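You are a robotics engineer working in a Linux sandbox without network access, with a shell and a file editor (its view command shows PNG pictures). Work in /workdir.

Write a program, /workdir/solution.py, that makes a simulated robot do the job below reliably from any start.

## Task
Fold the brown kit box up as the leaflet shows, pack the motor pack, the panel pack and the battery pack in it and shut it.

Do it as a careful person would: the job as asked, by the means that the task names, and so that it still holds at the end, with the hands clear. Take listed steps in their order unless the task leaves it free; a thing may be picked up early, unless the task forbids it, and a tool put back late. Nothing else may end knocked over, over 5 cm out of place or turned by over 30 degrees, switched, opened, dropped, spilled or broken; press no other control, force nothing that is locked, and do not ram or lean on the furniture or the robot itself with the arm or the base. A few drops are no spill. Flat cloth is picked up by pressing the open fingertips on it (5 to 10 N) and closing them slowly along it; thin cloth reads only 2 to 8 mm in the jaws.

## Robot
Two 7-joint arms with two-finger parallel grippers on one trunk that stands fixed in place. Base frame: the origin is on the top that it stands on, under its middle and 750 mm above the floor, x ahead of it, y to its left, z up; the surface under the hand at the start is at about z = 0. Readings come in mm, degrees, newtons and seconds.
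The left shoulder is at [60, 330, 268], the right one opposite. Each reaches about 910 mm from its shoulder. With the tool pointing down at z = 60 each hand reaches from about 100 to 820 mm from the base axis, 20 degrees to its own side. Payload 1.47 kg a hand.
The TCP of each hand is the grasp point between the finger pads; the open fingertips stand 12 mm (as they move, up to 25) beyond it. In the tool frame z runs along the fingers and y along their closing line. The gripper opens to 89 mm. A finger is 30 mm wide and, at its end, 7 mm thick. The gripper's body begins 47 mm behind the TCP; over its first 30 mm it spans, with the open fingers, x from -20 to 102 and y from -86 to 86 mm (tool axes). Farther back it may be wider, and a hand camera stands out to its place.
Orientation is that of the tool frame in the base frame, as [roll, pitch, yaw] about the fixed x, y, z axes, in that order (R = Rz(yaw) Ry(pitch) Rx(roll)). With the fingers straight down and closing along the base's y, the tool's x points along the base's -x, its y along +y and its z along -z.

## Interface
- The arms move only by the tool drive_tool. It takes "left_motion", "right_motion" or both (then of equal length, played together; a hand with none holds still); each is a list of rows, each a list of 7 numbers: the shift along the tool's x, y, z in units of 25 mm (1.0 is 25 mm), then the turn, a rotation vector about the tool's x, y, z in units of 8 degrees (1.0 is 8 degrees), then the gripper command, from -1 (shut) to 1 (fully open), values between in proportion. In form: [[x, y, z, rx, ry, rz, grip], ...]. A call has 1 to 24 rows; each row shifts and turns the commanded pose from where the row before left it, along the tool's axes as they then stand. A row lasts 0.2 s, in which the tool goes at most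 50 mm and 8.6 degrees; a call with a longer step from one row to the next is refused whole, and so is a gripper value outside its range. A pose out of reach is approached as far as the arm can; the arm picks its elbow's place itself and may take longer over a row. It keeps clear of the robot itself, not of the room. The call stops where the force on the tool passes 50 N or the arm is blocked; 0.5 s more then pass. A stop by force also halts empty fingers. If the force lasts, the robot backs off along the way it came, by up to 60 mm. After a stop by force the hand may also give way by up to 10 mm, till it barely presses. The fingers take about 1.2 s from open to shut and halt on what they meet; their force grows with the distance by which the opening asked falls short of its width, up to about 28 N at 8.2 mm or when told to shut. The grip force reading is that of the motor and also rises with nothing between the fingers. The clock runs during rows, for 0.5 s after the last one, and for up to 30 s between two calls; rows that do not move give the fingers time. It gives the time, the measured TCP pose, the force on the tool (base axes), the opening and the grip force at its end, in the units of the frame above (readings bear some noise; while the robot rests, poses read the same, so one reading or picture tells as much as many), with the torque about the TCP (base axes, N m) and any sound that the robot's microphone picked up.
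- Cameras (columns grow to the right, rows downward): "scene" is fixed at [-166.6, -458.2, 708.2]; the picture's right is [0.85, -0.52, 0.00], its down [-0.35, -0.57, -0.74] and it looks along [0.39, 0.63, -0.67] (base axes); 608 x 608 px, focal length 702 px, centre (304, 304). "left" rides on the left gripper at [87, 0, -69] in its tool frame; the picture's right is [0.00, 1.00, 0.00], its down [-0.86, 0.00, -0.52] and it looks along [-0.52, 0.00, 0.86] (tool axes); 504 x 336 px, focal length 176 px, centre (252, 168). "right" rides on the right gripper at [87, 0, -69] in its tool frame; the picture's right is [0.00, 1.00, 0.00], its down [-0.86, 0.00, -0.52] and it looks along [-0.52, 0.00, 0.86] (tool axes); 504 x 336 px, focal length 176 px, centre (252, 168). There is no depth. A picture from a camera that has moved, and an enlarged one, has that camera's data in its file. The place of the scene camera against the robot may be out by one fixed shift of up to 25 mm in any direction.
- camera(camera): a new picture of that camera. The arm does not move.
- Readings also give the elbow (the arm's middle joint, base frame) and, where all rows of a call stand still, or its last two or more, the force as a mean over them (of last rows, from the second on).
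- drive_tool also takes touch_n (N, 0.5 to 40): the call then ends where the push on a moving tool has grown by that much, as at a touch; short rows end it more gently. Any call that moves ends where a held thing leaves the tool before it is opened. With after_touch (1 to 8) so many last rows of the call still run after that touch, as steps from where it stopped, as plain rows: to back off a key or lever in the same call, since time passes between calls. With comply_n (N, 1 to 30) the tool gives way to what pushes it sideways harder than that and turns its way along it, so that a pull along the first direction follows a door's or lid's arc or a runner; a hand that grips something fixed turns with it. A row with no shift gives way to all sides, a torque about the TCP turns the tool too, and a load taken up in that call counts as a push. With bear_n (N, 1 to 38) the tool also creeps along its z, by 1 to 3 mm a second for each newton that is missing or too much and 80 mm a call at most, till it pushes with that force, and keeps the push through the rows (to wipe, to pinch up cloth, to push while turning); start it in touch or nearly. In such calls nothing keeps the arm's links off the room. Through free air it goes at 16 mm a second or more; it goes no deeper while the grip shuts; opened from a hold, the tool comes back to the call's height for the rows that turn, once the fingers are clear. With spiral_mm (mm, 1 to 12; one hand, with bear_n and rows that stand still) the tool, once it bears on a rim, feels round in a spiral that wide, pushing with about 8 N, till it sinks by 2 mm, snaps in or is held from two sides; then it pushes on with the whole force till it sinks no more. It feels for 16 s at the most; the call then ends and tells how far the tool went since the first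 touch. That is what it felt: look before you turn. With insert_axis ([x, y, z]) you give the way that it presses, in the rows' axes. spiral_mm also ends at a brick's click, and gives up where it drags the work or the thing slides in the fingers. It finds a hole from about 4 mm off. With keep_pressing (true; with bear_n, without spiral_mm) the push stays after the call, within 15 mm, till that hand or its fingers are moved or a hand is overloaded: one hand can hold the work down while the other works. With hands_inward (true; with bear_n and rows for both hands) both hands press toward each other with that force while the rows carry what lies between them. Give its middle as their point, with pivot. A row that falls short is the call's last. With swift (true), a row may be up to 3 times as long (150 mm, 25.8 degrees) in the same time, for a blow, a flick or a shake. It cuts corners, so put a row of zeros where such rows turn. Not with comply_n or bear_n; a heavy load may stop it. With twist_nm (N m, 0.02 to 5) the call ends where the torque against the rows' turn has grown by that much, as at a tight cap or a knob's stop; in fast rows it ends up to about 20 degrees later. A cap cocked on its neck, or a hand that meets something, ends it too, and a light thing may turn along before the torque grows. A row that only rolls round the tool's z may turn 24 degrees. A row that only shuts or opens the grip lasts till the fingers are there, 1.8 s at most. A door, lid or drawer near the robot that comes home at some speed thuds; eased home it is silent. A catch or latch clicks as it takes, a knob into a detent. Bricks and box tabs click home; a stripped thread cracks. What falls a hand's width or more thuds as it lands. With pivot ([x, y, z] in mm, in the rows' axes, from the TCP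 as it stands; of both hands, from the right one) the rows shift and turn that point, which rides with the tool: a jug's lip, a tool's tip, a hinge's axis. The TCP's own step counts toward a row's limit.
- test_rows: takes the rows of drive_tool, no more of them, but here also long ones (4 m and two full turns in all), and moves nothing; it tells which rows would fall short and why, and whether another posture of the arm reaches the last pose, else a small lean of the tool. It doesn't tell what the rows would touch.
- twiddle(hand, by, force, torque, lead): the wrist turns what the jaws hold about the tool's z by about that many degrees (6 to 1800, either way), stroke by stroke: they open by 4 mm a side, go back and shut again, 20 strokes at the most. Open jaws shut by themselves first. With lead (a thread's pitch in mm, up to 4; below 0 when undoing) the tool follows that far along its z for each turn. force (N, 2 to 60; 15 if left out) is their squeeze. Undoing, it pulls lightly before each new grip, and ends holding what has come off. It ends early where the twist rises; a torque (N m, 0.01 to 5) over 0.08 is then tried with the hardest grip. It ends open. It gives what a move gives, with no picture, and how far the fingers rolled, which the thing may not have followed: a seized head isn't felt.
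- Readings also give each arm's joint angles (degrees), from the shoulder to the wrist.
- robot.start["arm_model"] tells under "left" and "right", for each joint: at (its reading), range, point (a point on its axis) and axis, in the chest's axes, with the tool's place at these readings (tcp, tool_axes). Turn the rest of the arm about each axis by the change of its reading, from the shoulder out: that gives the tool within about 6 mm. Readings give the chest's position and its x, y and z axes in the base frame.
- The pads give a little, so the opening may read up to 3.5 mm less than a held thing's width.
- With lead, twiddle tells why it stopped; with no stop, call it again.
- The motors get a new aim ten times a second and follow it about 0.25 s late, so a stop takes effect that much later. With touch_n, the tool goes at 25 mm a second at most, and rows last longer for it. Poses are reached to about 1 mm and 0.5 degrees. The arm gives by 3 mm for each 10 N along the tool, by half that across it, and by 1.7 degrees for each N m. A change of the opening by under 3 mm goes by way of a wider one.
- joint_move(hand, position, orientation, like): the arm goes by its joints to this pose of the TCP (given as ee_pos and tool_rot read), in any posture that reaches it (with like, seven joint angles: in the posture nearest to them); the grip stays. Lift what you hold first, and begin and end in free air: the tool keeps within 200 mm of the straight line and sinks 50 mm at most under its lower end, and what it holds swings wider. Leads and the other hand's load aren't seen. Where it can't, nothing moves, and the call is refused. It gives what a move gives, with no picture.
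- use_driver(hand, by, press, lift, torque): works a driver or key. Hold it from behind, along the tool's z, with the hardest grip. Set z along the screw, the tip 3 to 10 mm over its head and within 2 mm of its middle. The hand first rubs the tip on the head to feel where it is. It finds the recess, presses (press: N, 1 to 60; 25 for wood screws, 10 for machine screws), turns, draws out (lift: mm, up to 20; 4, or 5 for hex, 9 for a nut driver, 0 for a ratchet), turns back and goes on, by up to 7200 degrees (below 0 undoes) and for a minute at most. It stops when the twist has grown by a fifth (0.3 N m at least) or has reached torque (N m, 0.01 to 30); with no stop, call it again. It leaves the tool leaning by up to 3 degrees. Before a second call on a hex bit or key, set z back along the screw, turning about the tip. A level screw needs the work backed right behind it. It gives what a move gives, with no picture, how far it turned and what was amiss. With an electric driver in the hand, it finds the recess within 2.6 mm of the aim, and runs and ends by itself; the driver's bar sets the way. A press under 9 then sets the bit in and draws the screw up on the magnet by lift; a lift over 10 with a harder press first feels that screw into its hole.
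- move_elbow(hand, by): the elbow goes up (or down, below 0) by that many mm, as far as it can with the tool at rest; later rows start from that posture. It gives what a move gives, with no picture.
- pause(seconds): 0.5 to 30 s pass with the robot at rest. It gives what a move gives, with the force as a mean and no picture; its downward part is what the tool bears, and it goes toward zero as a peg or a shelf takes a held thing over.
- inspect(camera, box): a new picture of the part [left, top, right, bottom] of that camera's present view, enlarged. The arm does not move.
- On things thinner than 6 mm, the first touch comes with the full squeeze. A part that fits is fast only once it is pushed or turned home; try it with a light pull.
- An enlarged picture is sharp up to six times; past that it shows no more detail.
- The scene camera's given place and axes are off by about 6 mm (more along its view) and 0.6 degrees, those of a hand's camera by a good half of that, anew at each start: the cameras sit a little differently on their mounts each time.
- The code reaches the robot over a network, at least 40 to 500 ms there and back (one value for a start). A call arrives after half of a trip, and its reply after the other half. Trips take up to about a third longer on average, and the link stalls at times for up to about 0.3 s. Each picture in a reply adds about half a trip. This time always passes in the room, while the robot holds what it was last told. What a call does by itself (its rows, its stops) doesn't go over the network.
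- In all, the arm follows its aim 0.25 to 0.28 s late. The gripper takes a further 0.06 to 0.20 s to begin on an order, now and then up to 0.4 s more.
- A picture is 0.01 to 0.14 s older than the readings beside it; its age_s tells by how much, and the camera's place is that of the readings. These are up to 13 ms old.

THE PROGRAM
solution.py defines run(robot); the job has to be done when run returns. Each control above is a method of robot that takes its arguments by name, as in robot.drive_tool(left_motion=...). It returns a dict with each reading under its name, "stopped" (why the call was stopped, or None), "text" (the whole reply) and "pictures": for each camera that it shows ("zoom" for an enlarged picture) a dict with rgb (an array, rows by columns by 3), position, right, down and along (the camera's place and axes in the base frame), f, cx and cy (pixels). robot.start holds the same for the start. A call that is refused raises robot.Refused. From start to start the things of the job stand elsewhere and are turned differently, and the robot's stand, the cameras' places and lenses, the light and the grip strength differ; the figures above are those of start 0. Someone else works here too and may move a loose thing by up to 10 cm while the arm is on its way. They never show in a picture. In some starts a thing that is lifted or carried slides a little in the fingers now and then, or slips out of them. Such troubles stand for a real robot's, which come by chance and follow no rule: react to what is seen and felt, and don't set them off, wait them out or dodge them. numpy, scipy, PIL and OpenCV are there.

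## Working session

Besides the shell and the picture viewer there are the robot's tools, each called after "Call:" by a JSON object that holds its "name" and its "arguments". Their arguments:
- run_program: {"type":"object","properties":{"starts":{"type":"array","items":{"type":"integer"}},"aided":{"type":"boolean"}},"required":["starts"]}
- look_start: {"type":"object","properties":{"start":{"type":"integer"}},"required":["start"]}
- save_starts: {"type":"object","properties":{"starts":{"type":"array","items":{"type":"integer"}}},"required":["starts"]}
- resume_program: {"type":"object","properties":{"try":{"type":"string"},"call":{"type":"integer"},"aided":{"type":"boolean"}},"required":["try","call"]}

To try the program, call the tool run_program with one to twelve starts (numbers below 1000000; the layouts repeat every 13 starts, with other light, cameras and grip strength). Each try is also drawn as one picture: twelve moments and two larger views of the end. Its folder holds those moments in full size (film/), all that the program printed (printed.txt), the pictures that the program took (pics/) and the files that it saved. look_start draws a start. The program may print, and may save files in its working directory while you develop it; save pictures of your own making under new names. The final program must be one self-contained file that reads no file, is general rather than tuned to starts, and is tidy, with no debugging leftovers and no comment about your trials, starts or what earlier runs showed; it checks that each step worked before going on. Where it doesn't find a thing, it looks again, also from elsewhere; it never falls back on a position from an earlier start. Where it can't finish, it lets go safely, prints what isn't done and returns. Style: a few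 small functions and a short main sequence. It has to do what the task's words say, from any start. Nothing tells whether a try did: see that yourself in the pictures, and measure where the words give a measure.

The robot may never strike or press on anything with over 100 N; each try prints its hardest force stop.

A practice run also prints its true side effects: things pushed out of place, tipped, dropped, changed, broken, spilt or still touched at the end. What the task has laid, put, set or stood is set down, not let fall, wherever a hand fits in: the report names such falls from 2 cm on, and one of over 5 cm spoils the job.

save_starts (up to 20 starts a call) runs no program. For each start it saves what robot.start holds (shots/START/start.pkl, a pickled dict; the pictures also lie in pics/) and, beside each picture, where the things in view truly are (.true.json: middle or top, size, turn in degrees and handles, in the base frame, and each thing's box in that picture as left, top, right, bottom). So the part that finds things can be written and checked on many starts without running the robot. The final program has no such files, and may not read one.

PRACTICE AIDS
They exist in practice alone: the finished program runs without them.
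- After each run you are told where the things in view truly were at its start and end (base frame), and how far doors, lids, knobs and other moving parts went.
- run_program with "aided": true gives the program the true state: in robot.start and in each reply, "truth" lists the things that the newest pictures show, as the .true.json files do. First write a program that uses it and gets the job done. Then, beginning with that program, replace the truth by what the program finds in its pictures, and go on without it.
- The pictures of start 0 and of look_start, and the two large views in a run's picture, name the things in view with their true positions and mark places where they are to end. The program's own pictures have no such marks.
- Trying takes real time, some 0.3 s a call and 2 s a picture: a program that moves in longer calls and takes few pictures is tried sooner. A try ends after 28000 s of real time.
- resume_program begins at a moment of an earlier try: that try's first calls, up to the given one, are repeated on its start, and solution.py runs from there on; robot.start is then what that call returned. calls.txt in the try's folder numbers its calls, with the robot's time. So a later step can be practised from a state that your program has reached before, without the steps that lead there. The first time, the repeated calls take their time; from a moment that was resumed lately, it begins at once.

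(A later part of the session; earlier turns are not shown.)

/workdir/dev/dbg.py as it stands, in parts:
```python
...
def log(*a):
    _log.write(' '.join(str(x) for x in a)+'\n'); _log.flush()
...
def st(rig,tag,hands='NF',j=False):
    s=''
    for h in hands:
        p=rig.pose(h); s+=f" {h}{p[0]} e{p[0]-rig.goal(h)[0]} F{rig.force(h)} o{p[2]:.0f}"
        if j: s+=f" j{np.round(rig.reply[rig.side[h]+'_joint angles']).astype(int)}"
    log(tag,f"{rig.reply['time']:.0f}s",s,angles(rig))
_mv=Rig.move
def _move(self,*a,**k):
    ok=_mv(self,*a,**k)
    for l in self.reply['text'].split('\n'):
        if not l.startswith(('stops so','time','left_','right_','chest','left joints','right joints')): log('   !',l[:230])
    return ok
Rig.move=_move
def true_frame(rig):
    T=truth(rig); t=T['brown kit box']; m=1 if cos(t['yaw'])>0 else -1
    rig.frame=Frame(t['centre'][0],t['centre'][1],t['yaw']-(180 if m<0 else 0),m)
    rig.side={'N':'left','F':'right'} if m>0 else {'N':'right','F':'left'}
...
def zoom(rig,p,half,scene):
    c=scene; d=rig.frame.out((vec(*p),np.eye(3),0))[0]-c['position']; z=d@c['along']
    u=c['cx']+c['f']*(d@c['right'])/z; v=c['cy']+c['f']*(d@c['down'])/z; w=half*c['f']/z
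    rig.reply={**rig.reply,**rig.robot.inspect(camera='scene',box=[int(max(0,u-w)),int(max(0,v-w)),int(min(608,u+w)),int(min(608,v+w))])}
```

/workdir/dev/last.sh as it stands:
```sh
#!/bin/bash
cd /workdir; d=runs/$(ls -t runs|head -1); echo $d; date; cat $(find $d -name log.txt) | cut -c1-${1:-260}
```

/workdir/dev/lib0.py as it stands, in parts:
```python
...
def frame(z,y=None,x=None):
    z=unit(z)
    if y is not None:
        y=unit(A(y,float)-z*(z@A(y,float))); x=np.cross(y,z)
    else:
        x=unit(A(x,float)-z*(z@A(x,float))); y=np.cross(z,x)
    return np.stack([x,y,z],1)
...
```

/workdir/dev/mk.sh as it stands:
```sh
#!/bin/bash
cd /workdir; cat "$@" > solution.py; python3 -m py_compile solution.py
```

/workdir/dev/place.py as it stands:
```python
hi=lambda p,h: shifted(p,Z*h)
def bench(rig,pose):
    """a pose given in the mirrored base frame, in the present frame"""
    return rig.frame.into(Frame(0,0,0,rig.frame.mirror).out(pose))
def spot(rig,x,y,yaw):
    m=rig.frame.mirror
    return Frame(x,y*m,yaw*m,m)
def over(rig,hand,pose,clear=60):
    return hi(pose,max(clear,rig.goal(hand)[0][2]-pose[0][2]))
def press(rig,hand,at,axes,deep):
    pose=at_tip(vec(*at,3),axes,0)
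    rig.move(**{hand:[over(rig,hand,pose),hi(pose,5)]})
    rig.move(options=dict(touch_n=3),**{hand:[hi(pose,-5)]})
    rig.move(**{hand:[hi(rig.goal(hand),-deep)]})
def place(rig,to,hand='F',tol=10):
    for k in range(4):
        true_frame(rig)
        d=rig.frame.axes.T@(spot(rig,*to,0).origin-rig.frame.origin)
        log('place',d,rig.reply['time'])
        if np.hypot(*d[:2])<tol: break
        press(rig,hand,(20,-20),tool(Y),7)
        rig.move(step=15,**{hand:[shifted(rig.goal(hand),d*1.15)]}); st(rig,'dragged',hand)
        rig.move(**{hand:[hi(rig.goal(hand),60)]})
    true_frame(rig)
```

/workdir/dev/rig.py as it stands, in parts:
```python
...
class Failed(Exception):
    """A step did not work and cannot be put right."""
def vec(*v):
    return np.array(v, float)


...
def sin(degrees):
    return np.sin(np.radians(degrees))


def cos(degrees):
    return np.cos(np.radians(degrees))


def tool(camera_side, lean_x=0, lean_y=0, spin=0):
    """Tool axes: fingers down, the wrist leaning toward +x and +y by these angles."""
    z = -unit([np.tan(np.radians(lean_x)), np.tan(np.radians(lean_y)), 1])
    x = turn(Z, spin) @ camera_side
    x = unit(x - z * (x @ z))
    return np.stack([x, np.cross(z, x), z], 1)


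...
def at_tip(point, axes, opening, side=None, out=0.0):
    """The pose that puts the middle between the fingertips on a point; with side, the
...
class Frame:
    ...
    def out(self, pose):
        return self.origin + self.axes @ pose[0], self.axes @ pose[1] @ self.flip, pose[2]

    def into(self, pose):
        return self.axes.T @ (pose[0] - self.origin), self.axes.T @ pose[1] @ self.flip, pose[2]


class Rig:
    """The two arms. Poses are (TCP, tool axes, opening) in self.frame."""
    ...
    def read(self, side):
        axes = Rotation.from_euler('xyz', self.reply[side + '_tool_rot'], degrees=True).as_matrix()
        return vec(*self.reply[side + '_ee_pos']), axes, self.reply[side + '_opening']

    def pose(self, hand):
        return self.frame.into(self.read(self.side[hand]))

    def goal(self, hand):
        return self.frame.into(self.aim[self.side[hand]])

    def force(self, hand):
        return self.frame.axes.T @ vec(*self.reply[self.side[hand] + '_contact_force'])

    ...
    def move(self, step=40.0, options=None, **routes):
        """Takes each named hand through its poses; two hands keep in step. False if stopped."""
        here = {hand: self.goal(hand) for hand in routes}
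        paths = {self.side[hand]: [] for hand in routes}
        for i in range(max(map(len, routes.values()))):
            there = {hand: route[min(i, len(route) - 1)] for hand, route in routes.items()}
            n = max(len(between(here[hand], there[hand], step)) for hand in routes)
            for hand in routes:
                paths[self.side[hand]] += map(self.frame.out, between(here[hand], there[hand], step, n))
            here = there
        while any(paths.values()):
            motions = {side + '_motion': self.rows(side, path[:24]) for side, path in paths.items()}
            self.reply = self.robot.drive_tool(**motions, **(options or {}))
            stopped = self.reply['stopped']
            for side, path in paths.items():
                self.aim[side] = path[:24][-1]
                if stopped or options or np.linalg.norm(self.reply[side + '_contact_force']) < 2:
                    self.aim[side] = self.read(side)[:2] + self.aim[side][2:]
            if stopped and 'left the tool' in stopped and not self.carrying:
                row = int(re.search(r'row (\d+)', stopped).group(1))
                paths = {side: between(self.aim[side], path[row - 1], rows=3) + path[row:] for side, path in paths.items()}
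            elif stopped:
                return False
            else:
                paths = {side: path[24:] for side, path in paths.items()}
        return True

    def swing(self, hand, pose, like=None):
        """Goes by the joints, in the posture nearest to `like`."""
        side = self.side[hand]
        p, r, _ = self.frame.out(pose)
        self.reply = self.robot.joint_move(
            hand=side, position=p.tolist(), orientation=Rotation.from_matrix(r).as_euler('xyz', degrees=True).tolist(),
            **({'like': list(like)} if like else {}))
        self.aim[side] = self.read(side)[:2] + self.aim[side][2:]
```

View /workdir/start0/pics/000_scene.png

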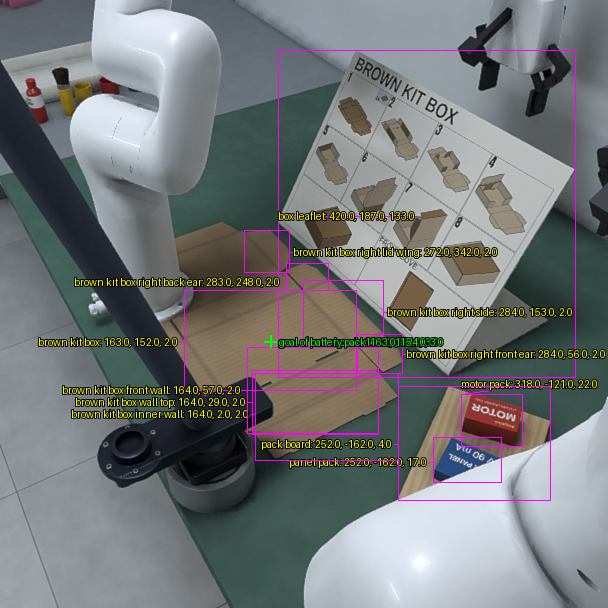

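```bash
cd /workdir && ls pics runs runs/* shots/3 shots/3/pics | head -80; cat shots/3/pics/*scene*.true.json | head -c 5000; cat dev/kin.py dev/u.py dev/m.py
```

```text
pics:

runs:
002_start0
003_start2
004_start2
005_start3
006_start6
007_start3
008_start3
009_start3
010_start3
011_start3
012_start3
013_start3
014_start3
015_start8
016_start3
017_start3

runs/002_start0:
calls.txt
film.png
pics
printed.txt
solution.py

runs/003_start2:
calls.txt
film.png
pics
printed.txt
solution.py

runs/004_start2:
calls.txt
film.png
printed.txt
solution.py

runs/005_start3:
calls.txt
film.png
printed.txt
solution.py

runs/006_start6:
calls.txt
film.png
log.txt
printed.txt
solution.py

runs/007_start3:
calls.txt
film.png
log.txt
printed.txt
solution.py

runs/008_start3:
calls.txt
film.png
log.txt
printed.txt
solution.py

runs/009_start3:
calls.txt
film.png
log.txt
printed.txt
solution.py

runs/010_start3:
calls.txt
film.png
log.txt
printed.txt
solution.py
{"time_s": 0.0, "things": [{"name": "brown kit box", "centre": [174.0, 145.0, 2.0], "size": [193.0, 143.0, 3.0], "yaw": -12.0, "tilt": 0, "foot_top_z": [0.0, 3.0], "box": [180, 252, 313, 351]}, {"name": "motor pack", "centre": [197.0, -169.0, 22.0], "size": [62.0, 40.0, 28.0], "yaw": -63.0, "tilt": 0, "foot_top_z": [8.0, 36.0], "box": [329, 425, 382, 476]}, {"name": "brown kit box inside", "top": [174.0, 147.0, 3.0], "size": [166.0, 106.0], "yaw": -12.0}, {"name": "panel pack", "centre": [270.0, -140.0, 17.0], "size": [74.0, 52.0, 18.0], "yaw": -72.0, "tilt": 0, "foot_top_z": [8.0, 26.0], "box": [356, 382, 417, 442]}, {"name": "battery pack", "centre": [342.0, -111.0, 18.0], "size": [56.0, 33.0, 19.0], "yaw": -60.0, "tilt": 0, "foot_top_z": [8.0, 27.0], "box": [394, 355, 438, 393]}, {"name": "box leaflet", "centre": [473.0, 211.0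, 133.0], "size": [420.0, 193.0, 265.0], "yaw": -81.0, "tilt": 0, "foot_top_z": [0.0, 265.0], "box": [265, 8, 528, 311]}, {"name": "brown kit box right back ear", "centre": [312.0, 213.0, 2.0], "handles": [[312.0, 234.0, 2.0]], "moves": "turns", "axis": [0.98, -0.21, 0.0], "pivot": [307.0, 187.0, 2.0], "now": 0.0, "shut_open": [90.0, 0.0], "box": [282, 225, 314, 253]}, {"name": "brown kit box right side", "centre": [292.0, 120.0, 2.0], "moves": "turns", "axis": [-0.21, -0.98, 0.0], "pivot": [268.0, 125.0, 2.0], "now": 0.0, "shut_open": [90.0, 0.0], "box": [289, 247, 340, 319]}, {"name": "brown kit box right lid wing", "centre": [321.0, 307.0, 2.0], "handles": [[337.0, 315.0, 2.0]], "moves": "turns", "axis": [-0.21, -0.98, 0.0], "pivot": [303.0, 308.0, 2.0], "now": 0.0, "shut_open": [90.0, 0.0], "box": [261, 181, 292, 229]}, {"name": "pack board", "centre": [270.0, -140.0, 4.0], "size": [130.0, 240.0, 8.0], "yaw": -68.0, "tilt": 0, "foot_top_z": [0.0, 8.0], "box": [302, 335, 464, 506]}, {"name": "brown kit box right front ear", "centre": [272.0, 25.0, 2.0], "handles": [[263.0, 3.0, 2.0]], "moves": "turns", "axis": [-0.98, 0.21, 0.0], "pivot": [278.0, 53.0, 2.0], "now": -0.0, "shut_open": [90.0, 0.0], "box": [314, 312, 346, 350]}, {"name": "brown kit box back wall", "centre": [194.0, 239.0, 2.0], "moves": "turns", "axis": [0.98, -0.21, 0.0], "pivot": [189.0, 215.0, 2.0], "now": -0.0, "shut_open": [90.0, 0.0], "box": [176, 231, 288, 279]}, {"name": "brown kit box lid", "centre": [213.0, 327.0, 2.0], "moves": "turns", "axis": [0.98, -0.21, 0.0], "pivot": [199.0, 262.0, 2.0], "now": 0.0, "shut_open": [90.0, 0.0], "box": [164, 178, 279, 256]}, {"name": "brown kit box lid flap", "centre": [231.0, 411.0, 2.0], "handles": [[234.0, 423.0, 2.0]], "moves": "turns", "axis": [0.98, -0.21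, 0.0], "pivot": [227.0, 392.0, 2.0], "now": 0.0, "shut_open": [90.0, 0.0], "box": [167, 165, 257, 199]}, {"name": "brown kit box front wall", "centre": [154.0, 52.0, 2.0], "moves": "turns", "axis": [-0.98, 0.21, 0.0], "pivot": [159.0, 75.0, 2.0], "now": -0.0, "shut_open": [90.0, 0.0], "box": [198, 320, 322, 372]}, {"name": "brown kit box wall top", "centre": [148.0, 25.0, 2.0], "moves": "turns", "axis": [-0.98, 0.21, 0.0], "pivot": [149.0, 28.0, 2.0], "now": -0.0, "shut_open": [90.0, 0.0], "box": [222, 346, 321, 376]}]}import numpy as np, pickle
from scipy.spatial.transform import Rotation as Rot
S=pickle.load(open('/workdir/shots/0/start.pkl','rb'))
def rv(a,t):
    K=np.array([[0,-a[2],a[1]],[a[2],0,-a[0]],[-a[1],a[0],0]]); return np.eye(3)+np.sin(t)*K+(1-np.cos(t))*K@K
class Arm:
    def __init__(s,h):
        m=S['arm_model'][h]; s.at=np.radians(m['at']); s.rng=np.radians(m['range']); o=np.array([0,0,268.])
        s.pt=np.array(m['point'])+o; s.ax=np.array(m['axis']); s.ax/=np.linalg.norm(s.ax,axis=1)[:,None]; s.tcp=np.array(m['tcp'])+o; s.R0=np.array(m['tool_axes']).T
    def fk(s,q):
        R=np.eye(3); t=np.zeros(3); P=[];Ax=[]
        for i in range(7):
            P.append(R@s.pt[i]+t); Ax.append(R@s.ax[i])
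            r=rv(s.ax[i],q[i]-s.at[i]); t=t+R@(s.pt[i]-r@s.pt[i]); R=R@r
        return R@s.tcp+t,R@s.R0,np.array(P),np.array(Ax)
    def ik(s,p,R,q0,it=80):
        q=np.array(q0,float)
        for k in range(it):
            x,Q,P,Ax=s.fk(q); e=np.r_[(p-x)/300,Rot.from_matrix(R@Q.T).as_rotvec()]
            if np.linalg.norm(e)<1e-3: return q
            J=np.r_[np.cross(Ax,x-P).T/300,Ax.T]
            d=J.T@np.linalg.solve(J@J.T+1e-3*np.eye(6),e); d*=min(1,0.4/np.abs(d).max())
            q=np.clip(q+d,s.rng[:,0],s.rng[:,1])
        return None
import json, numpy as np, cv2, glob
from PIL import Image
def load(p):
    p=p[:-4] if p.endswith('.png') else p
    d=json.load(open(p+'.json')); d['rgb']=np.array(Image.open(p+'.png').convert('RGB')); return d
def proj(pic,P):
    d=np.asarray(P,float)-np.array(pic['position'])
    z=d@np.array(pic['along'])
    return np.stack([pic['cx']+pic['f']*(d@np.array(pic['right']))/z, pic['cy']+pic['f']*(d@np.array(pic['down']))/z],-1),z
def plane(pic,o,ex,ey,w,h,res):
    u,v=np.meshgrid(np.arange(int(w/res))*res,np.arange(int(h/res))*res)
    P=np.array(o)+u[...,None]*np.array(ex)+v[...,None]*np.array(ey)
    uv,z=proj(pic,P); uv=(uv-0.5).astype(np.float32)
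    H,W=pic['rgb'].shape[:2]
    ok=(z>0)&(uv[...,0]>=0)&(uv[...,0]<=W-1)&(uv[...,1]>=0)&(uv[...,1]<=H-1)
    return cv2.remap(pic['rgb'],uv[...,0],uv[...,1],cv2.INTER_CUBIC),ok
import sys,glob,os
from PIL import Image, ImageDraw
# montage: m.py [run] pattern cols size
run=sys.argv[1]
if run=='-': run=sorted(glob.glob('/workdir/runs/*'),key=os.path.getmtime)[-1]
else: run=glob.glob(f'/workdir/runs/{run}*')[0]
pat=sys.argv[2]; cols=int(sys.argv[3]); sz=int(sys.argv[4])
fs=sorted(glob.glob(f'{run}/{pat}'))
if len(sys.argv)>5: fs=eval('fs['+sys.argv[5]+']')
ims=[Image.open(f).convert('RGB') for f in fs]
h=int(sz*ims[0].height/ims[0].width)
W=Image.new('RGB',(sz*cols,h*((len(ims)+cols-1)//cols)))
for i,(f,m) in enumerate(zip(fs,ims)):
    k=min(sz/m.width,h/m.height); m=m.resize((int(m.width*k),int(m.height*k)),Image.LANCZOS); ImageDraw.Draw(m).text((3,3),os.path.basename(f),fill=(255,255,0)); W.paste(m,((i%cols)*sz,(i//cols)*h))
W.save('/tmp/m.png'); print(run,len(fs))
```

```bash
cd /workdir && cat runs/017_start3/log.txt | grep -v "changed by as much" | cut -c1-250; cat dev/sols.py dev/reach.py; cat runs/016_start3/printed.txt | tail -20
```

```text
parked 5s  N[ 60.5 325.5 301.4] e[0. 0. 0.] F[-0.4  0.9  0. ] o0 j[-16 -42  -8 140  -5  82 -21] F[ 113.2 -175.7  250.8] e[0. 0. 0.] F[0.3 0.1 0.1] o0 j[ 70 -28 -12 139  -6  69 -28]  box[0 0 2] 0 t0
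place [-67.8  11.1   0. ] 5.0
dragged 13s  F[-55.2  -2.2  27.2] e[2.6 3.7 6.9] F[ 5.4 -1.  12.4] o0  box[-52  15   2] -3 t0
place [-14.2  -4.8   0. ] 14.3
dragged 19s  F[  6.6 -22.8  27.2] e[1.9 4.  6.9] F[ 3.   1.2 11.1] o0  box[-10   0   2] -1 t0
place [-4.  -4.3  0. ] 19.7
over 26s  N[-45.3 -57.8 174.2] e[0. 0. 0.] F[-0.3  0.7 -0.8] o0 j[ 138  -76  -40  166  -38   86 -157] F[ 204.6 -121.4  149.3] e[-0.1 -0.  -0.1] F[ 0.6  0.4 -0.7] o45 j[ 65  -8  -8 139  -1  48 -32]  box[0 0 2] 0 t0
hold 31s  N[-44.7 -59.8  27.2] e[0. 0. 0.] F[ 1.4  7.3 20.1] o0 j[ 139  -53  -74  177  -72   54 -151]  box[-1 -1  2] 0 t0
table 35s  F[132.4 -20.5  25.9] e[0. 0. 0.] F[0.9 0.1 1.1] o45 j[ 67  22   0 126   9  34 -14]  box[-1 -1  2] 0 t0
edge 37s  F[122.9 -19.7  25.8] e[0. 0. 0.] F[1.2 0.4 0. ] o45  box[-1 -1  2] 0 t0
  dz 0.6 off 1.7
over 2.6 38s  F[122.7 -20.   25.9] e[ 2.4  0.  -0. ] F[ 3.7  1.4 -0.3] o45  box[-1 -1  2] 0 t0
over 4.4 38s  F[122.4 -20.   26. ] e[ 3.8 -0.   0.1] F[ 5.2  1.2 -0.4] o46  box[-1 -1  2] 0 t0
over 5.6 39s  F[121.8 -20.1  25.9] e[ 4.5 -0.1 -0. ] F[7.  0.4 0.3] o47  box[-1 -1  2] 0 t0
over 6.6 40s  F[121.3 -20.1  25.8] e[ 5.1 -0.1 -0.1] F[8.8 0.4 1.8] o47  box[-2 -2  2] 0 t0
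first 43s  F[105.  -20.4  56.7] e[0. 0. 0.] F[ 0.3 -0.8 -0.3] o45 fs=12 box[-2 -2  2] 0 t0
released 44s  F[126.  -20.6  27.9] e[0. 0. 0.] F[0.5 0.2 1. ] o45 fs=12 box[-2 -2  2] 0 t0
   ! right hand out of reach, approached as far as the arm can: row 6 (row 6: the arm would meet the other arm; short by 3.0 mm and 0.0 degrees)
up 46s  F[108.9 -19.5  47.6] e[34.7  0.5 -5.9] F[12.5 -2.1  4.2] o48 j[ 69  19   1 126   7  36 -10] fs=40 box[-3 -2  2] 1 t0
   ! right hand out of reach, approached as far as the arm can: row 1 (row 1: the arm would meet the other arm; short by 21.0 mm and 0.0 degrees)
   ! stopped in row 5 (right hand): the force on the tool passed its limit at 50 N (the readings are from after the stop); the commanded pose is now the measured one
beside 49s  F[ 170.2 -117.8   25.1] e[0. 0. 0.] F[-1.  -0.2  2.9] o6 j[ 64   9  -2 146   1  26 -14] fs=21 box[ 0 -5  2] -2 t0
ear half 51s  F[  79.8 -102.5   34.5] e[0. 0. 0.] F[ 0.9 -0.6 -0.3] o0 fs=19 box[-48  16   2] -12 t0
ear in 52s  F[ 75.5 -85.   36.8] e[0. 0. 0.] F[ 1.4 -0.9  0.4] o0 j[ 71  11   4 141  -2  29   3] fs=20 box[-57  23   2] -11 t0
ear out 55s  F[  73.4 -125.5  117.2] e[0. 0. 0.] F[0.3 0.1 0.8] o0 fs=21 box[-57  23   2] -11 t0
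   ! right hand out of reach, approached as far as the arm can: row 2 (row 2: the arm would meet the other arm; short by 27.0 mm and 0.0 degrees)
beside 56s  F[ 85.6 -82.5 115.5] e[0. 0. 0.] F[-0.2  0.1  0. ] o0 j[ 69   0   5 138   0  43   0] fs=21 box[-57  23   2] -11 t0
   ! right hand out of reach, approached as far as the arm can: row 1 (row 1: the arm would meet the other arm; short by 9.0 mm and 0.0 degrees)
ear half 57s  F[ 85.3 -82.8 115.7] e[0. 0. 0.] F[ 0.5  0.  -0.5] o0 fs=21 box[-57  23   2] -11 t0
   ! right hand out of reach, approached as far as the arm can: row 1 (row 1: the arm would meet the other arm; short by 10.0 mm and 0.0 degrees)
ear in 57s  F[ 85.3 -82.7 115.7] e[0. 0. 0.] F[-0.3  0.3 -0.2] o0 j[ 69   0   5 138   0  43   0] fs=21 box[-57  23   2] -11 t0
   ! right hand out of reach, approached as far as the arm can: row 1 (row 1: the arm would meet the other arm; short by 14.0 mm and 0.0 degrees)
ear out 58s  F[ 85.3 -82.7 115.7] e[0. 0. 0.] F[-0.1 -1.1 -0.1] o0 fs=21 box[-57  23   2] -11 t0
   ! right hand out of reach, approached as far as the arm can: row 1 (row 1: the arm would meet the other arm; short by 28.0 mm and 0.0 degrees)
   ! right hand out of reach, approached as far as the arm can: row 1 (row 1: the arm would meet the other arm; short by 39.0 mm and 0.0 degrees)
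pinched 61s  F[ 85.  -82.4 116.2] e[0. 0. 0.] F[-0.8  0.1 -0.3] o0 j[ 69   0   5 138   0  43   0] fs=21 box[-57  23   2] -11 t0
carried 64s  F[ 87.1 -82.5 116.5] e[0. 0. 0.] F[-0.2  0.6  0. ] o0 j[ 61   7   1 128   0  45 -35] fs=21 box[-104   76    2] -34 t0
hold 74s  F[ 45.2 -30.1  24.3] e[0. 0. 0.] F[-5.1 -8.7 19.5] o0 j[ 68  22   2 126  -1  32 -26] fs=21 box[-104   76    2] -34 t0
table 76s  N[-131.3  -43.7   28.9] e[0. 0. 0.] F[-0.2 -0.1  1. ] o45 j[ 147  -30  -66  170  -58   39 -128] fs=21 box[-105   75    2] -34 t0
edge 78s  N[-119.5  -46.    29. ] e[0. 0. 0.] F[-0.3 -0.2  0.7] o45 fs=21 box[-104   75    2] -34 t0
  dz 3.6 off 5.1
over 2.9 79s  N[-116.   -45.8   28.8] e[0. 0. 0.] F[ 0.4 -1.  -0.8] o45 fs=20 box[-104   75    2] -33 t0
over 6.0 80s  N[-114.6  -45.6   28.8] e[-1.1 -0.6 -0.1] F[-1.1 -0.3  2.2] o45 fs=20 box[-103   75    2] -33 t0
over 8.6 81s  N[-111.2  -45.7   28.8] e[-0.3 -0.7 -0.1] F[-0.8  0.7  3.6] o45 fs=20 box[-102   75    2] -33 t0
over 11.4 82s  N[-108.8  -45.9   28.8] e[-0.7 -0.9 -0.1] F[-1.1  0.8  3.8] o45 fs=20 box[-102   75    2] -33 t0
over 14.0 83s  N[-106.2  -45.5   28.8] e[-0.7 -0.5 -0.1] F[-1.4  0.2  3. ] o45 fs=20 box[-101   75    2] -33 t0
first 85s  N[-95.7 -44.8  59.4] e[0. 0. 0.] F[ 0.2 -0.   1. ] o45 fs=20 box[-101   76    2] -33 t0
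released 87s  N[-121.6  -45.6   28.7] e[ 0.3 -0.6  1.3] F[-0.1  3.   3.6] o45 fs=20 box[-101   75    2] -33 t0
up 90s  N[-70.7 -44.7  52.6] e[0. 0. 0.] F[-0.9  0.9  0.8] o45 j[ 102  -27  -30  173  -33   34 -160] fs=20 box[-98  74   2] -33 t0
pinched 91s  N[-95.6 -40.1  39.2] e[0. 0. 0.] F[-0.4  0.6  0.3] o0 j[ 106  -24  -33  175  -28   29 -162] fs=20 box[-98  74   2] -33 t0
   ! right hand out of reach, approached as far as the arm can: row 3 (row 3: the arm would meet the other arm; short by 7.0 mm and 0.0 degrees)
F turned 98s  N[-95.6 -40.1  39.1] e[ 0.   0.  -0.1] F[-0.1 -0.2 -0.6] o0 j[ 106  -24  -33  175  -28   29 -162] F[   5.2 -159.3  123.3] e[0. 0. 0.] F[-0.3  0.5  0.6] o0 j[ 60 -18  -2 157  34  36 115] fs=20 box[-98  74   2] -33 t0
beside 100s  F[-109.7 -122.6   34.9] e[0. 0. 0.] F[-0.2  0.2 -0.8] o0 j[ 81  -1   8 160  76  13 100] fs=20 box[-98  74   2] -33 t0
ear half 101s  F[ -75.8 -112.    34.6] e[0. 0. 0.] F[-0.2 -0.3  0.3] o0 fs=20 box[-98  74   2] -33 t0
ear in 102s  F[-71.6 -91.3  34.3] e[0. 0. 0.] F[-0.4  0.7 -0.1] o0 j[ 78   4   5 153  68  15 102] fs=19 box[-98  74   2] -32 t0
ear out 105s  F[ -68.2 -132.6  114.6] e[0. 0. 0.] F[ 0.1  0.2 -0.1] o0 fs=19 box[-98  74   2] -32 t0
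import sys; sys.path.insert(0,'/workdir/dev')
from kin import *
from rig import *
np.set_printoptions(precision=0,suppress=True,linewidth=200)
rng=np.random.default_rng(0)
def sols(h,pose,n=60):
    a=Arm(h); out=[]
    for k in range(n):
        q=a.ik(pose[0],pose[1],np.radians([rng.uniform(-60,170),rng.uniform(-70,30),rng.uniform(-90,90),rng.uniform(120,175),rng.uniform(-90,90),rng.uniform(0,100),rng.uniform(-170,170)]))
        if q is None: continue
        x,R,P,Ax=a.fk(q); m=np.degrees(np.minimum(q-a.rng[:,0],a.rng[:,1]-q))
        if P[3][2]>420 and m.min()>2: out.append((np.degrees(q),P[3],P[4]))
    out.sort(key=lambda o:o[0][6])
    for o in out[::max(1,len(out)//8)]: print('  ',*o)
if __name__=='__main__':
  print('N near side'); sols('left',at_tip(vec(10,100,0),tool(Y,-5),45,-X))
  print('N near side high'); sols('left',at_tip(vec(10,120,150),tool(Y,-5),45,-X))
  print('F far side'); sols('right',at_tip(vec(300,100,0),tool(Y,5),45,X))
def can(rig,hand,poses):
    side=rig.side[hand]
    r=rig.robot.test_rows(**{side+'_motion':rig.rows(side,[rig.frame.out(p) for p in poses])})
    return r['text']
def scan(rig,hand,cam,z,y,x0=240,op=0,lean=(0,0)):
    ax=tool(cam,*lean); g=rig.goal(hand)
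    xs=np.arange(x0,x0-330,-15)
    t=can(rig,hand,[(vec(x0,y,150),ax,op),(vec(x0,y,z),ax,op)]+[(vec(x,y,z),ax,op) for x in xs])
    m=re.search(r'row (\d+): ([^;]*); short by ([\d.]+)',t)
    if not m: return 'ok' if 'short' not in t else t[:200]
    k=int(m.group(1)); why=m.group(2).replace('the arm would meet ','').replace("the robot's ",'').replace('the ','')[:14]
    return f"{xs[k-3]+float(m.group(3)):.0f}:{why}" if k>2 else f"r{k}:{why}"
def run(robot):
    rig=Rig(robot)
    rig.move(N=[(vec(300,500,300),tool(X),0)],F=[(vec(280,-50,250),tool(Y),0)])
    log(can(rig,'F',[(vec(x,100,30),tool(Y),0) for x in (240,150,100,50)]))
    for name,cam in (('+y',Y),('+x',X),('-y',-Y),('-x',-X)):
        rig.swing('F',(vec(280,-50,250),tool(cam),0),[50,-25,0,135,0,70,{'+y':-40,'+x':50,'-y':140,'-x':-130}[name]])
        for z in (30,110):
            log('F',name,z,' | '.join(f"{y} {scan(rig,'F',cam,z,y)}" for y in (-150,-100,-50,0,50,100,150,200,260)))
    rig.move(F=[(vec(300,-300,300),tool(X),0),(vec(300,-500,300),tool(X),0)])
    for name,cam in (('+y',Y),('+x',X),('-y',-Y),('-x',-X)):
        rig.swing('N',(vec(280,50,250),tool(cam),0),[50,-25,0,135,0,70,{'+y':140,'+x':-110,'-y':-20,'-x':70}[name]])
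        st(rig,name,'N',1)
        for z in (30,110):
            log('N',name,z,' | '.join(f"{y} {scan(rig,'N',cam,z,y)}" for y in (0,25,50,75,100,125,150,175,200)))
```

```bash
cd /workdir && python3 - <<'E'
import re
s=open('dev/rig.py').read()
s=s.replace("""            stopped = self.reply['stopped']
""","""            stopped = self.reply['stopped']
            short = [float(mm) for mm in re.findall(r'short by ([\\d.]+) mm', self.reply['text'])]
""")
s=s.replace("""                if stopped or options or np.linalg.norm(self.reply[side + '_contact_force']) < 2:
                    self.aim[side] = self.read(side)[:2] + self.aim[side][2:]
""","""                if stopped or options or np.linalg.norm(self.reply[side + '_contact_force']) < 2:
                    self.aim[side] = self.read(side)[:2] + self.aim[side][2:]
            if max(short, default=0) > 6:
                raise Failed('a pose was out of reach')
""")
s=s.replace("if like else {}","if like is not None else {}")
open('dev/rig.py','w').write(s)
s=open('dev/dbg.py').read()
s=s.replace("""    ok=_mv(self,*a,**k)
    for l in self.reply['text'].split('\\n'):
        if not l.startswith(('stops so','time','left_','right_','chest','left joints','right joints')): log('   !',l[:230])
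    return ok""","""    try: return _mv(self,*a,**k)
    finally:
        for l in self.reply['text'].split('\\n'):
            if not l.startswith(('stops so','time','left_','right_','chest','left joints','right joints')) and 'changed by as much' not in l: log('   !',l[:230])""")
open('dev/dbg.py','w').write(s)
E
cat > dev/fold.py <<'E'
def hold(rig,hand,at,axes=None,force=28):
    press(rig,hand,at,tool(Y) if axes is None else axes,force/2.3)
    rig.move(options=dict(bear_n=force,keep_pressing=True),**{hand:[rig.goal(hand)]*3}); st(rig,'hold',hand,1)
def let_go(rig,hand,up=100):
    rig.move(**{hand:[hi(rig.goal(hand),up)]})
def raise_panel(rig,hand,hinge,out,length,camera,first=30,last=90,depth=25,force=14,op=45,lean=5,op2=45):
    """hinge: point on the crease; out: flat direction to the free edge"""
    axes=tool(camera,lean*out[0],lean*out[1])
    def at(angle,inward=0,down=0,op=op):
        edge=hinge+out*(length*cos(angle)+1.5*sin(angle)-inward)+Z*(length*sin(angle)-1.5*cos(angle)-down)
        return at_tip(edge,axes,op,out)
    start=at(0,-7)
    rig.move(**{hand:[over(rig,hand,start),hi(start,8),hi(start,4)]})
    rig.move(options=dict(touch_n=2.5),**{hand:[hi(start,-2)]}); st(rig,'table',hand,1)
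    dz=rig.pose(hand)[0][2]-start[0][2]
    rig.move(options=dict(touch_n=4),**{hand:[at(0,6,-dz)]}); st(rig,'edge',hand)
    off=(at(0)[0]-rig.pose(hand)[0])@out; log('  dz %.1f off %.1f'%(dz,off)); more=0
    for k in range(5):
        have=rig.force(hand)@out
        if have>force-1.5: break
        more+=max(1,(force-have)/2.5)
        rig.move(**{hand:[at(0,off+more,-dz)]}); st(rig,f'over {more:.1f}',hand)
    rig.move(**{hand:[at(a,off+more,-dz) for a in np.linspace(0,first,6)[1:]]}); st(rig,'first',hand)
    rig.move(**{hand:[at(first,off-2),at(15,off-4),at(10,off-5),at(10,off-5,7)]}); st(rig,'released',hand)
    rig.move(**{hand:[at(a,off+1.5,np.interp(a,[55,80],[7,depth]),op if a<55 else op2) for a in np.linspace(12,last,14)]}); st(rig,'up',hand,1)
    return off
def sweep_ear(rig,hand,s,e,axes,start=132,z=12):
    """s: side (+1 far), e: end (+1 back); the shut fingers' edge nearest the hinge does it"""
    def at(x,y): return at_tip(vec(s*(x+12),e*(y+15),z),axes,0)
    rig.move(**{hand:[over(rig,hand,at(start,100),80),at(start,100)]}); st(rig,'beside',hand,1)
    rig.move(step=10,**{hand:[at(80,100),at(68,88)]}); st(rig,'ear half',hand)
    rig.move(step=10,**{hand:[at(62,68)]}); st(rig,'ear in',hand,1)
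    rig.move(step=15,**{hand:[at(62,90),hi(at(62,110),20),hi(at(62,110),80)]}); st(rig,'ear out',hand)
def pinch_side(rig,hand,s,y,axes,op=70,z=14):
    p=at_tip(vec(s*96.3,y,z),axes,0)
    if op: rig.move(**{hand:[over(rig,hand,(p[0],p[1],op),70),(p[0],p[1],op)]})
    rig.move(**{hand:[p,p,p]}); st(rig,'pinched',hand,1)
def carry(rig,hand,to):
    here=rig.goal(hand); new=spot(rig,*to)
    rig.move(step=15,**{hand:[rig.frame.into(new.out(here))]})
    rig.frame=new; st(rig,'carried',hand,1)
def unpinch(rig,hand,op=70,up=80):
    p=rig.goal(hand)
    rig.move(**{hand:[(p[0],p[1],op),hi((p[0],p[1],op),up)]})
E
cat > dev/s2.py <<'E'
def far_half(rig):
    rig.move(N=[bench(rig,(vec(300,450,300),tool(X),0))],F=[bench(rig,(vec(250,-50,250),tool(Y),0))]); st(rig,'parked',j=1)
    place(rig,(110,170))
    rig.move(F=[bench(rig,(vec(280,0,150),tool(Y),45))])
    up=at_tip(vec(-45,-58,150),tool(Y),0); ax=bench(rig,(vec(0,0,0),tool(Y,spin=-20),0))[1]
    rig.swing('N',(up[0],ax,0),[52,-21,41,165,34,45,145]); st(rig,'over',j=1)
    hold(rig,'N',(-45,-58),ax)
    raise_panel(rig,'F',vec(96.3,-20,1.5),X,48.7,Y)
    let_go(rig,'F',60)
    sweep_ear(rig,'F',1,-1,tool(Y))
    sweep_ear(rig,'F',1,1,tool(Y))
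    pinch_side(rig,'F',1,0,tool(Y))
    let_go(rig,'N',120)
    carry(rig,'F',(180,148,7))
    unpinch(rig,'F')
def near_half(rig):
    rig.move(N=[at_tip(vec(-145,-45,120),tool(Y,-5),45,-X)]); st(rig,'N over','N',1)
    hold(rig,'F',(45,-30))
    raise_panel(rig,'N',vec(-96.3,-45,1.5),-X,48.7,Y)
    pinch_side(rig,'N',-1,-40,tool(Y),0)
    let_go(rig,'F')
    rig.move(F=[at_tip(vec(45,-150,100),tool(X),0),at_tip(vec(0,-150,100),tool(-Y,10,-20),0)]); st(rig,'F turned',j=1)
    sweep_ear(rig,'F',-1,-1,tool(-Y,10,-20),start=102)
def run(robot):
    rig=Rig(robot); true_frame(rig); scene=robot.start['pictures']['scene']
    try:
        far_half(rig); zoom(rig,(0,0,30),220,scene)
        near_half(rig)
    except Failed as e: log('FAILED',e)
    zoom(rig,(0,0,30),220,scene)
E
dev/mk.sh dev/rig.py dev/dbg.py dev/place.py dev/fold.py dev/s2.py
```

```text
(no output)
```

Call:
{"name": "run_program", "arguments": {"starts": [3], "aided": true}}

```text
start 3: the program ran to its end; ended at 26 s after 15 calls; force stops 0; side effects: none; picture: runs/018_start3/film.png
truly, at the start (base frame, mm): brown kit box middle [174.0, 145.0, 2.0], turned -12.0 degrees; motor pack middle [197.0, -169.0, 22.0], turned -63.0 degrees; brown kit box inside top [174.0, 147.0, 3.0], turned -12.0 degrees; panel pack middle [270.0, -140.0, 17.0], turned -72.0 degrees; battery pack middle [342.0, -111.0, 18.0], turned -60.0 degrees; box leaflet middle [473.0, 211.0, 133.0], turned -81.0 degrees; brown kit box right back ear middle [312.0, 213.0, 2.0], turned to 0.0 degrees (shut 90.0, open 0.0); brown kit box right side middle [292.0, 120.0, 2.0], turned to 0.0 degrees (shut 90.0, open 0.0); brown kit box right lid wing middle [321.0, 307.0, 2.0], turned to 0.0 degrees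 (shut 90.0, open 0.0); pack board middle [270.0, -140.0, 4.0], turned -68.0 degrees; brown kit box right front ear middle [272.0, 25.0, 2.0], turned to -0.0 degrees (shut 90.0, open 0.0); brown kit box back wall middle [194.0, 239.0, 2.0], turned to -0.0 degrees (shut 90.0, open 0.0); brown kit box lid middle [213.0, 327.0, 2.0], turned to 0.0 degrees (shut 90.0, open 0.0); brown kit box lid flap middle [231.0, 411.0, 2.0], turned to 0.0 degrees (shut 90.0, open 0.0); brown kit box front wall middle [154.0, 52.0, 2.0], turned to -0.0 degrees (shut 90.0, open 0.0); brown kit box wall top middle [148.0, 25.0, 2.0], turned to -0.0 degrees (shut 90.0, open 0.0)
truly, at the end (base frame, mm): brown kit box middle [112.0, 173.0, 2.0], turned -16.0 degrees; motor pack middle [197.0, -169.0, 22.0], turned -63.0 degrees; panel pack middle [270.0, -140.0, 17.0], turned -72.0 degrees; battery pack middle [342.0, -111.0, 18.0], turned -60.0 degrees; brown kit box front wall middle [85.0, 81.0, 2.0], turned to 0.0 degrees (shut 90.0, open 0.0); brown kit box wall top middle [77.0, 55.0, 2.0], turned to 0.0 degrees (shut 90.0, open 0.0); brown kit box left front ear middle [-31.0, 113.0, 2.0], turned to 0.1 degrees (shut 90.0, open 0.0); brown kit box left side middle [-4.0, 207.0, 2.0], turned to 0.3 degrees (shut 90.0, open 0.0); brown kit box inner wall middle [70.0, 29.0, 2.0], turned to 0.0 degrees (shut 90.0, open 0.0); brown kit box back wall middle [139.0, 265.0, 2.0], turned to 0.0 degrees (shut 90.0, open 0.0); brown kit box right front ear middle [200.0, 45.0, 2.0], turned to 0.1 degrees (shut 90.0, open 0.0); brown kit box left back ear middle [23.0, 298.0, 2.0], turned to 0.2 degrees (shut 90.0, open 0.0); brown kit box right side middle [228.0, 139.0, 2.0], turned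 to 0.4 degrees (shut 90.0, open 0.0); pack board middle [270.0, -140.0, 4.0], turned -68.0 degrees; brown kit box right back ear middle [255.0, 230.0, 2.0], turned to 0.3 degrees (shut 90.0, open 0.0); brown kit box lid middle [165.0, 351.0, 2.0], turned to 0.0 degrees (shut 90.0, open 0.0)
truly, parts that move: brown kit box right back ear turns from 90 (shut) to 0 (open) degrees: 0 at the start, 0 to 0.3 on the way, 0.3 at the end; brown kit box right side turns from 90 (shut) to 0 (open) degrees: 0 at the start, 0 to 0.4 on the way, 0.4 at the end; brown kit box right lid wing turns from 90 (shut) to 0 (open) degrees: 0 at the start, 0 to 0.1 on the way, 0.1 at the end; brown kit box right front ear turns from 90 (shut) to 0 (open) degrees: -0 at the start, -0 to 0.1 on the way, 0.1 at the end; brown kit box back wall turns from 90 (shut) to 0 (open) degrees: -0 at the start, -0 to -0 on the way, 0 at the end; brown kit box lid turns from 90 (shut) to 0 (open) degrees: 0 at the start, 0 to 0 on the way, 0 at the end; brown kit box lid flap turns from 90 (shut) to 0 (open) degrees: 0 at the start, 0 to 0 on the way, 0 at the end; brown kit box front wall turns from 90 (shut) to 0 (open) degrees: -0 at the start, -0 to -0 on the way, 0 at the end
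```

```bash
cd /workdir && dev/last.sh 230
```

```text
runs/018_start3
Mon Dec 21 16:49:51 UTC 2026
parked 5s  N[ 59.8 325.6 301.1] e[0. 0. 0.] F[-0.4  0.9  0. ] o0 j[-16 -42  -8 140  -5  82 -21] F[ 113.4 -175.7  250.4] e[0. 0. 0.] F[ 0.2 -0.1  0.2] o0 j[ 70 -27 -12 138  -6  69 -29]  box[0 0 2] 0 t0
place [-67.8  11.1   0. ] 5.0
dragged 12s  F[-54.3  -3.9  27.1] e[2.9 4.2 6.8] F[ 4.2 -4.2 13. ] o0  box[-58  15   2] -4 t0
place [-9.1 -4.7  0. ] 12.6
dragged 17s  F[ 11.8 -22.1  27.2] e[1.1 2.4 7.1] F[3.5 0.7 9. ] o0  box[-7 -1  2] 0 t0
place [-1.1 -3.4  0. ] 17.7
over 24s  N[-44.8 -58.4 174.1] e[0. 0. 0.] F[ 0.4 -0.1  1.6] o0 j[ 69 -62  22 168  20  74 143] F[ 206.6 -120.6  149.9] e[-0.2  0.  -0.2] F[-0.2  0.5 -0.6] o45 j[ 65  -8  -8 139  -2  49 -32]  box[0 0 2] 0 t0
   ! left hand out of reach, approached as far as the arm can: row 5 (row 5: joint 4, 7 at its end (1 is at the shoulder); short by 12.0 mm and 0.0 degrees)
FAILED a pose was out of reach
```

```bash
cd /workdir && cat > dev/s2.py <<'E'
def onbox(rig,x,y):
    return bench(rig,(vec(x,y,0),np.eye(3),0))[0][:2]
def baxes(rig,axes):
    return bench(rig,(vec(0,0,0),axes,0))[1]
def far_half(rig):
    rig.move(N=[bench(rig,(vec(330,330,300),tool(-Y),0))],F=[bench(rig,(vec(250,-50,250),tool(Y),0))]); st(rig,'parked',j=1)
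    place(rig,(112,150))
    yaw=rig.frame.yaw*rig.frame.mirror
    ax=baxes(rig,tool(-X,-5,spin=min(yaw,0)))
    rig.move(F=[bench(rig,(vec(280,0,150),tool(Y),45))])
    rig.move(N=[bench(rig,(vec(220,150,250),tool(-X,spin=45),0)),at_tip(vec(*onbox(rig,52,118),120),ax,0)]); st(rig,'over',j=1)
    hold(rig,'N',onbox(rig,52,118),ax)
    raise_panel(rig,'F',vec(96.3,-20,1.5),X,48.7,Y,op2=34)
    let_go(rig,'F',60)
    sweep_ear(rig,'F',1,-1,tool(Y,5))
    sweep_ear(rig,'F',1,1,tool(Y,5))
    pinch_side(rig,'F',1,0,tool(Y))
    let_go(rig,'N',120)
    carry(rig,'F',(180,148,7))
    unpinch(rig,'F')
def near_half(rig):
    rig.move(F=[bench(rig,(vec(320,0,150),tool(Y),0))])
    p=rig.goal('N')[0]
    rig.move(N=[(vec(-80,-30,160),tool(-X,spin=s),0) for s in (0,90,180,250)]); st(rig,'N turned','N',1)
    rig.move(N=[at_tip(vec(-145,-45,120),tool(Y,-5),45,-X)]); st(rig,'N over','N',1)
    hold(rig,'F',(45,-30))
    raise_panel(rig,'N',vec(-96.3,-45,1.5),-X,48.7,Y)
    pinch_side(rig,'N',-1,-40,tool(Y),0)
    let_go(rig,'F')
    rig.move(F=[at_tip(vec(45,-150,100),tool(X),0),at_tip(vec(0,-150,100),tool(-Y,10,-20),0)]); st(rig,'F turned',j=1)
    sweep_ear(rig,'F',-1,-1,tool(-Y,10,-20),start=102)
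def run(robot):
    rig=Rig(robot); true_frame(rig); scene=robot.start['pictures']['scene']
    try:
        far_half(rig); zoom(rig,(0,0,30),220,scene)
        near_half(rig)
    except Failed as e: log('FAILED',e)
    zoom(rig,(0,0,30),220,scene)
E
dev/mk.sh dev/rig.py dev/dbg.py dev/place.py dev/fold.py dev/s2.py
```

```text
(no output)
```

Call:
{"name": "run_program", "arguments": {"starts": [3], "aided": true}}

```text
start 3: the program ran to its end; ended at 43 s after 30 calls; force stops 1, the hardest at 58 N; side effects: kit box is still touched; kit box right side is still touched; picture: runs/019_start3/film.png
truly, at the start (base frame, mm): brown kit box middle [174.0, 145.0, 2.0], turned -12.0 degrees; motor pack middle [197.0, -169.0, 22.0], turned -63.0 degrees; brown kit box inside top [174.0, 147.0, 3.0], turned -12.0 degrees; panel pack middle [270.0, -140.0, 17.0], turned -72.0 degrees; battery pack middle [342.0, -111.0, 18.0], turned -60.0 degrees; box leaflet middle [473.0, 211.0, 133.0], turned -81.0 degrees; brown kit box right back ear middle [312.0, 213.0, 2.0], turned to 0.0 degrees (shut 90.0, open 0.0); brown kit box right side middle [292.0, 120.0, 2.0], turned to 0.0 degrees (shut 90.0, open 0.0); brown kit box right lid wing middle [321.0, 307.0, 2.0], turned to 0.0 degrees (shut 90.0, open 0.0); pack board middle [270.0, -140.0, 4.0], turned -68.0 degrees; brown kit box right front ear middle [272.0, 25.0, 2.0], turned to -0.0 degrees (shut 90.0, open 0.0); brown kit box back wall middle [194.0, 239.0, 2.0], turned to -0.0 degrees (shut 90.0, open 0.0); brown kit box lid middle [213.0, 327.0, 2.0], turned to 0.0 degrees (shut 90.0, open 0.0); brown kit box lid flap middle [231.0, 411.0, 2.0], turned to 0.0 degrees (shut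 90.0, open 0.0); brown kit box front wall middle [154.0, 52.0, 2.0], turned to -0.0 degrees (shut 90.0, open 0.0); brown kit box wall top middle [148.0, 25.0, 2.0], turned to -0.0 degrees (shut 90.0, open 0.0)
truly, at the end (base frame, mm): brown kit box middle [115.0, 152.0, 2.0], turned -16.0 degrees; motor pack middle [197.0, -169.0, 22.0], turned -63.0 degrees; brown kit box inside top [115.0, 153.0, 3.0], turned -16.0 degrees; panel pack middle [270.0, -140.0, 17.0], turned -72.0 degrees; battery pack middle [342.0, -111.0, 18.0], turned -60.0 degrees; brown kit box right side middle [207.0, 125.0, 26.0], turned to 89.9 degrees (shut 90.0, open 0.0); brown kit box front wall middle [88.0, 60.0, 2.0], turned to 0.1 degrees (shut 90.0, open 0.0); brown kit box left front ear middle [-28.0, 92.0, 2.0], turned to 0.1 degrees (shut 90.0, open 0.0); brown kit box left side middle [-1.0, 186.0, 2.0], turned to 0.6 degrees (shut 90.0, open 0.0); brown kit box right front ear middle [180.0, 31.0, 26.0], turned to 0.1 degrees (shut 90.0, open 0.0); brown kit box wall top middle [80.0, 34.0, 2.0], turned to 0.0 degrees (shut 90.0, open 0.0); brown kit box inner wall middle [73.0, 8.0, 2.0], turned to 0.0 degrees (shut 90.0, open 0.0); brown kit box right back ear middle [234.0, 216.0, 26.0], turned to 0.3 degrees (shut 90.0, open 0.0); brown kit box back wall middle [141.0, 244.0, 2.0], turned to 0.0 degrees (shut 90.0, open 0.0); brown kit box left back ear middle [26.0, 277.0, 2.0], turned to 0.2 degrees (shut 90.0, open 0.0); brown kit box right lid wing middle [273.0, 303.0, 2.0], turned to 0.1 degrees (shut 90.0, open 0.0)
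truly, parts that move: brown kit box right back ear turns from 90 (shut) to 0 (open) degrees: 0 at the start, 0 to 0.3 on the way, 0.3 at the end; brown kit box right side turns from 90 (shut) to 0 (open) degrees: 0 at the start, 0 to 89.9 on the way, 89.9 at the end; brown kit box right lid wing turns from 90 (shut) to 0 (open) degrees: 0 at the start, 0 to 0.1 on the way, 0.1 at the end; brown kit box right front ear turns from 90 (shut) to 0 (open) degrees: -0 at the start, -0 to 0.1 on the way, 0.1 at the end; brown kit box back wall turns from 90 (shut) to 0 (open) degrees: -0 at the start, -0 to -0 on the way, 0 at the end; brown kit box lid turns from 90 (shut) to 0 (open) degrees: 0 at the start, 0 to 0 on the way, -0 at the end; brown kit box lid flap turns from 90 (shut) to 0 (open) degrees: 0 at the start, 0 to 0 on the way, 0 at the end; brown kit box front wall turns from 90 (shut) to 0 (open) degrees: -0 at the start, -0 to 0.1 on the way, 0.1 at the end
```

```bash
cd /workdir && dev/last.sh 230
```

```text
runs/019_start3
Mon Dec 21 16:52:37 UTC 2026
parked 3s  N[114.8 213.1 298.7] e[0. 0. 0.] F[-0.4  0.8  0. ] o0 j[ 12 -42  -9 140  -6  82 -84] F[ 114.9 -175.   249.7] e[0. 0. 0.] F[0.4 0.1 0.1] o0 j[ 70 -27 -12 139  -6  68 -29]  box[0 0 2] 0 t0
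place [-61.7  -8.    0. ] 3.0
dragged 10s  F[-48.5 -24.8  27.2] e[3.3 4.8 6.9] F[ 3.2  0.2 10.9] o0  box[-51  -1   2] -4 t0
place [-9.2 -7.8  0. ] 10.6
dragged 15s  F[ 11.5 -25.1  27.2] e[1.7 4.  6.9] F[ 2.9  0.9 10.2] o0  box[-5 -3  2] 0 t0
place [-3.7 -5.2  0. ] 15.8
over 21s  N[-55.1 -50.8 145.4] e[0. 0. 0.] F[-1.3 -0.7  0.9] o0 j[  75  -57   25  171   17   65 -115] F[ 196.7 -102.2  149.1] e[-0.5  0.3 -0.1] F[-0.2  0.6  0.6] o45 j[ 65  -8  -9 139  -2  48 -32]  box[0 0 2] 0 t0
   ! stopped in row 1 (left hand): the force on the tool passed its limit at 58 N (the readings are from after the stop); the commanded pose is now the measured one
hold 27s  N[-56.1 -55.3  27.7] e[0. 0. 0.] F[ 1.5  9.6 28. ] o0 j[143 -38 -65 174 -62  44 -59]  box[ 0 -1  2] 0 t0
table 30s  F[132.2 -19.5  26. ] e[0. 0. 0.] F[-0.4  0.2  1.1] o46 j[ 67  20  -1 129  10  32 -16]  box[ 0 -1  2] 0 t0
edge 32s  F[123.1 -19.8  25.9] e[0. 0. 0.] F[ 1.  -0.2  0.2] o46  box[-1 -1  2] 0 t0
  dz 0.7 off 1.5
over 5.2 33s  F[122.1 -20.   26.1] e[ 4.2 -0.   0.1] F[ 8.8 -0.2  0.5] o47  box[-1 -1  2] 0 t0
over 7.3 34s  F[121.6 -19.9  26. ] e[ 5.7  0.1 -0. ] F[9.4 0.5 0.5] o47  box[-1 -1  2] 0 t0
over 9.1 34s  F[120.9 -19.7  26.1] e[6.9 0.3 0.1] F[11.1  1.3  0.2] o47  box[-2 -2  2] 0 t0
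over 10.3 35s  F[120.7 -19.7  25.8] e[ 7.9  0.3 -0.2] F[10.5  1.7 -1.1] o47  box[-2 -2  2] 0 t0
over 11.7 36s  F[120.  -20.1  25.9] e[ 8.5 -0.1 -0.1] F[13.2  1.3  0.2] o48  box[-2 -2  2] 0 t0
first 38s  F[112.5 -20.3  50.8] e[ 6.9 -0.3  0.2] F[10.6  1.   1.3] o47 fs=32 box[-3 -2  2] 0 t0
released 39s  F[128.3 -20.8  25.8] e[0. 0. 0.] F[-1.1  0.1  1.2] o45 fs=10 box[-3 -2  2] 0 t0
up 42s  F[ 82.2 -18.8  52.3] e[2.1 1.2 1.2] F[ 5.7  1.2 -0.1] o35 j[ 70  15   2 130   7  35  -8] fs=86 box[-2 -3  2] 0 t0
   ! right hand out of reach, approached as far as the arm can: row 1 (row 1: the arm would meet the other arm; short by 12.0 mm and 0.0 degrees)
FAILED a pose was out of reach
```

```bash
cd /workdir && sed -i 's/place(rig,(112,150))/place(rig,(108,146))/; s/tool(-X,-5,spin=min(yaw,0))/tool(-X,-6,-10,spin=min(yaw,0))/; s/52,118/44,112/g' dev/s2.py && dev/mk.sh dev/rig.py dev/dbg.py dev/place.py dev/fold.py dev/s2.py
```

```text
(no output)
```

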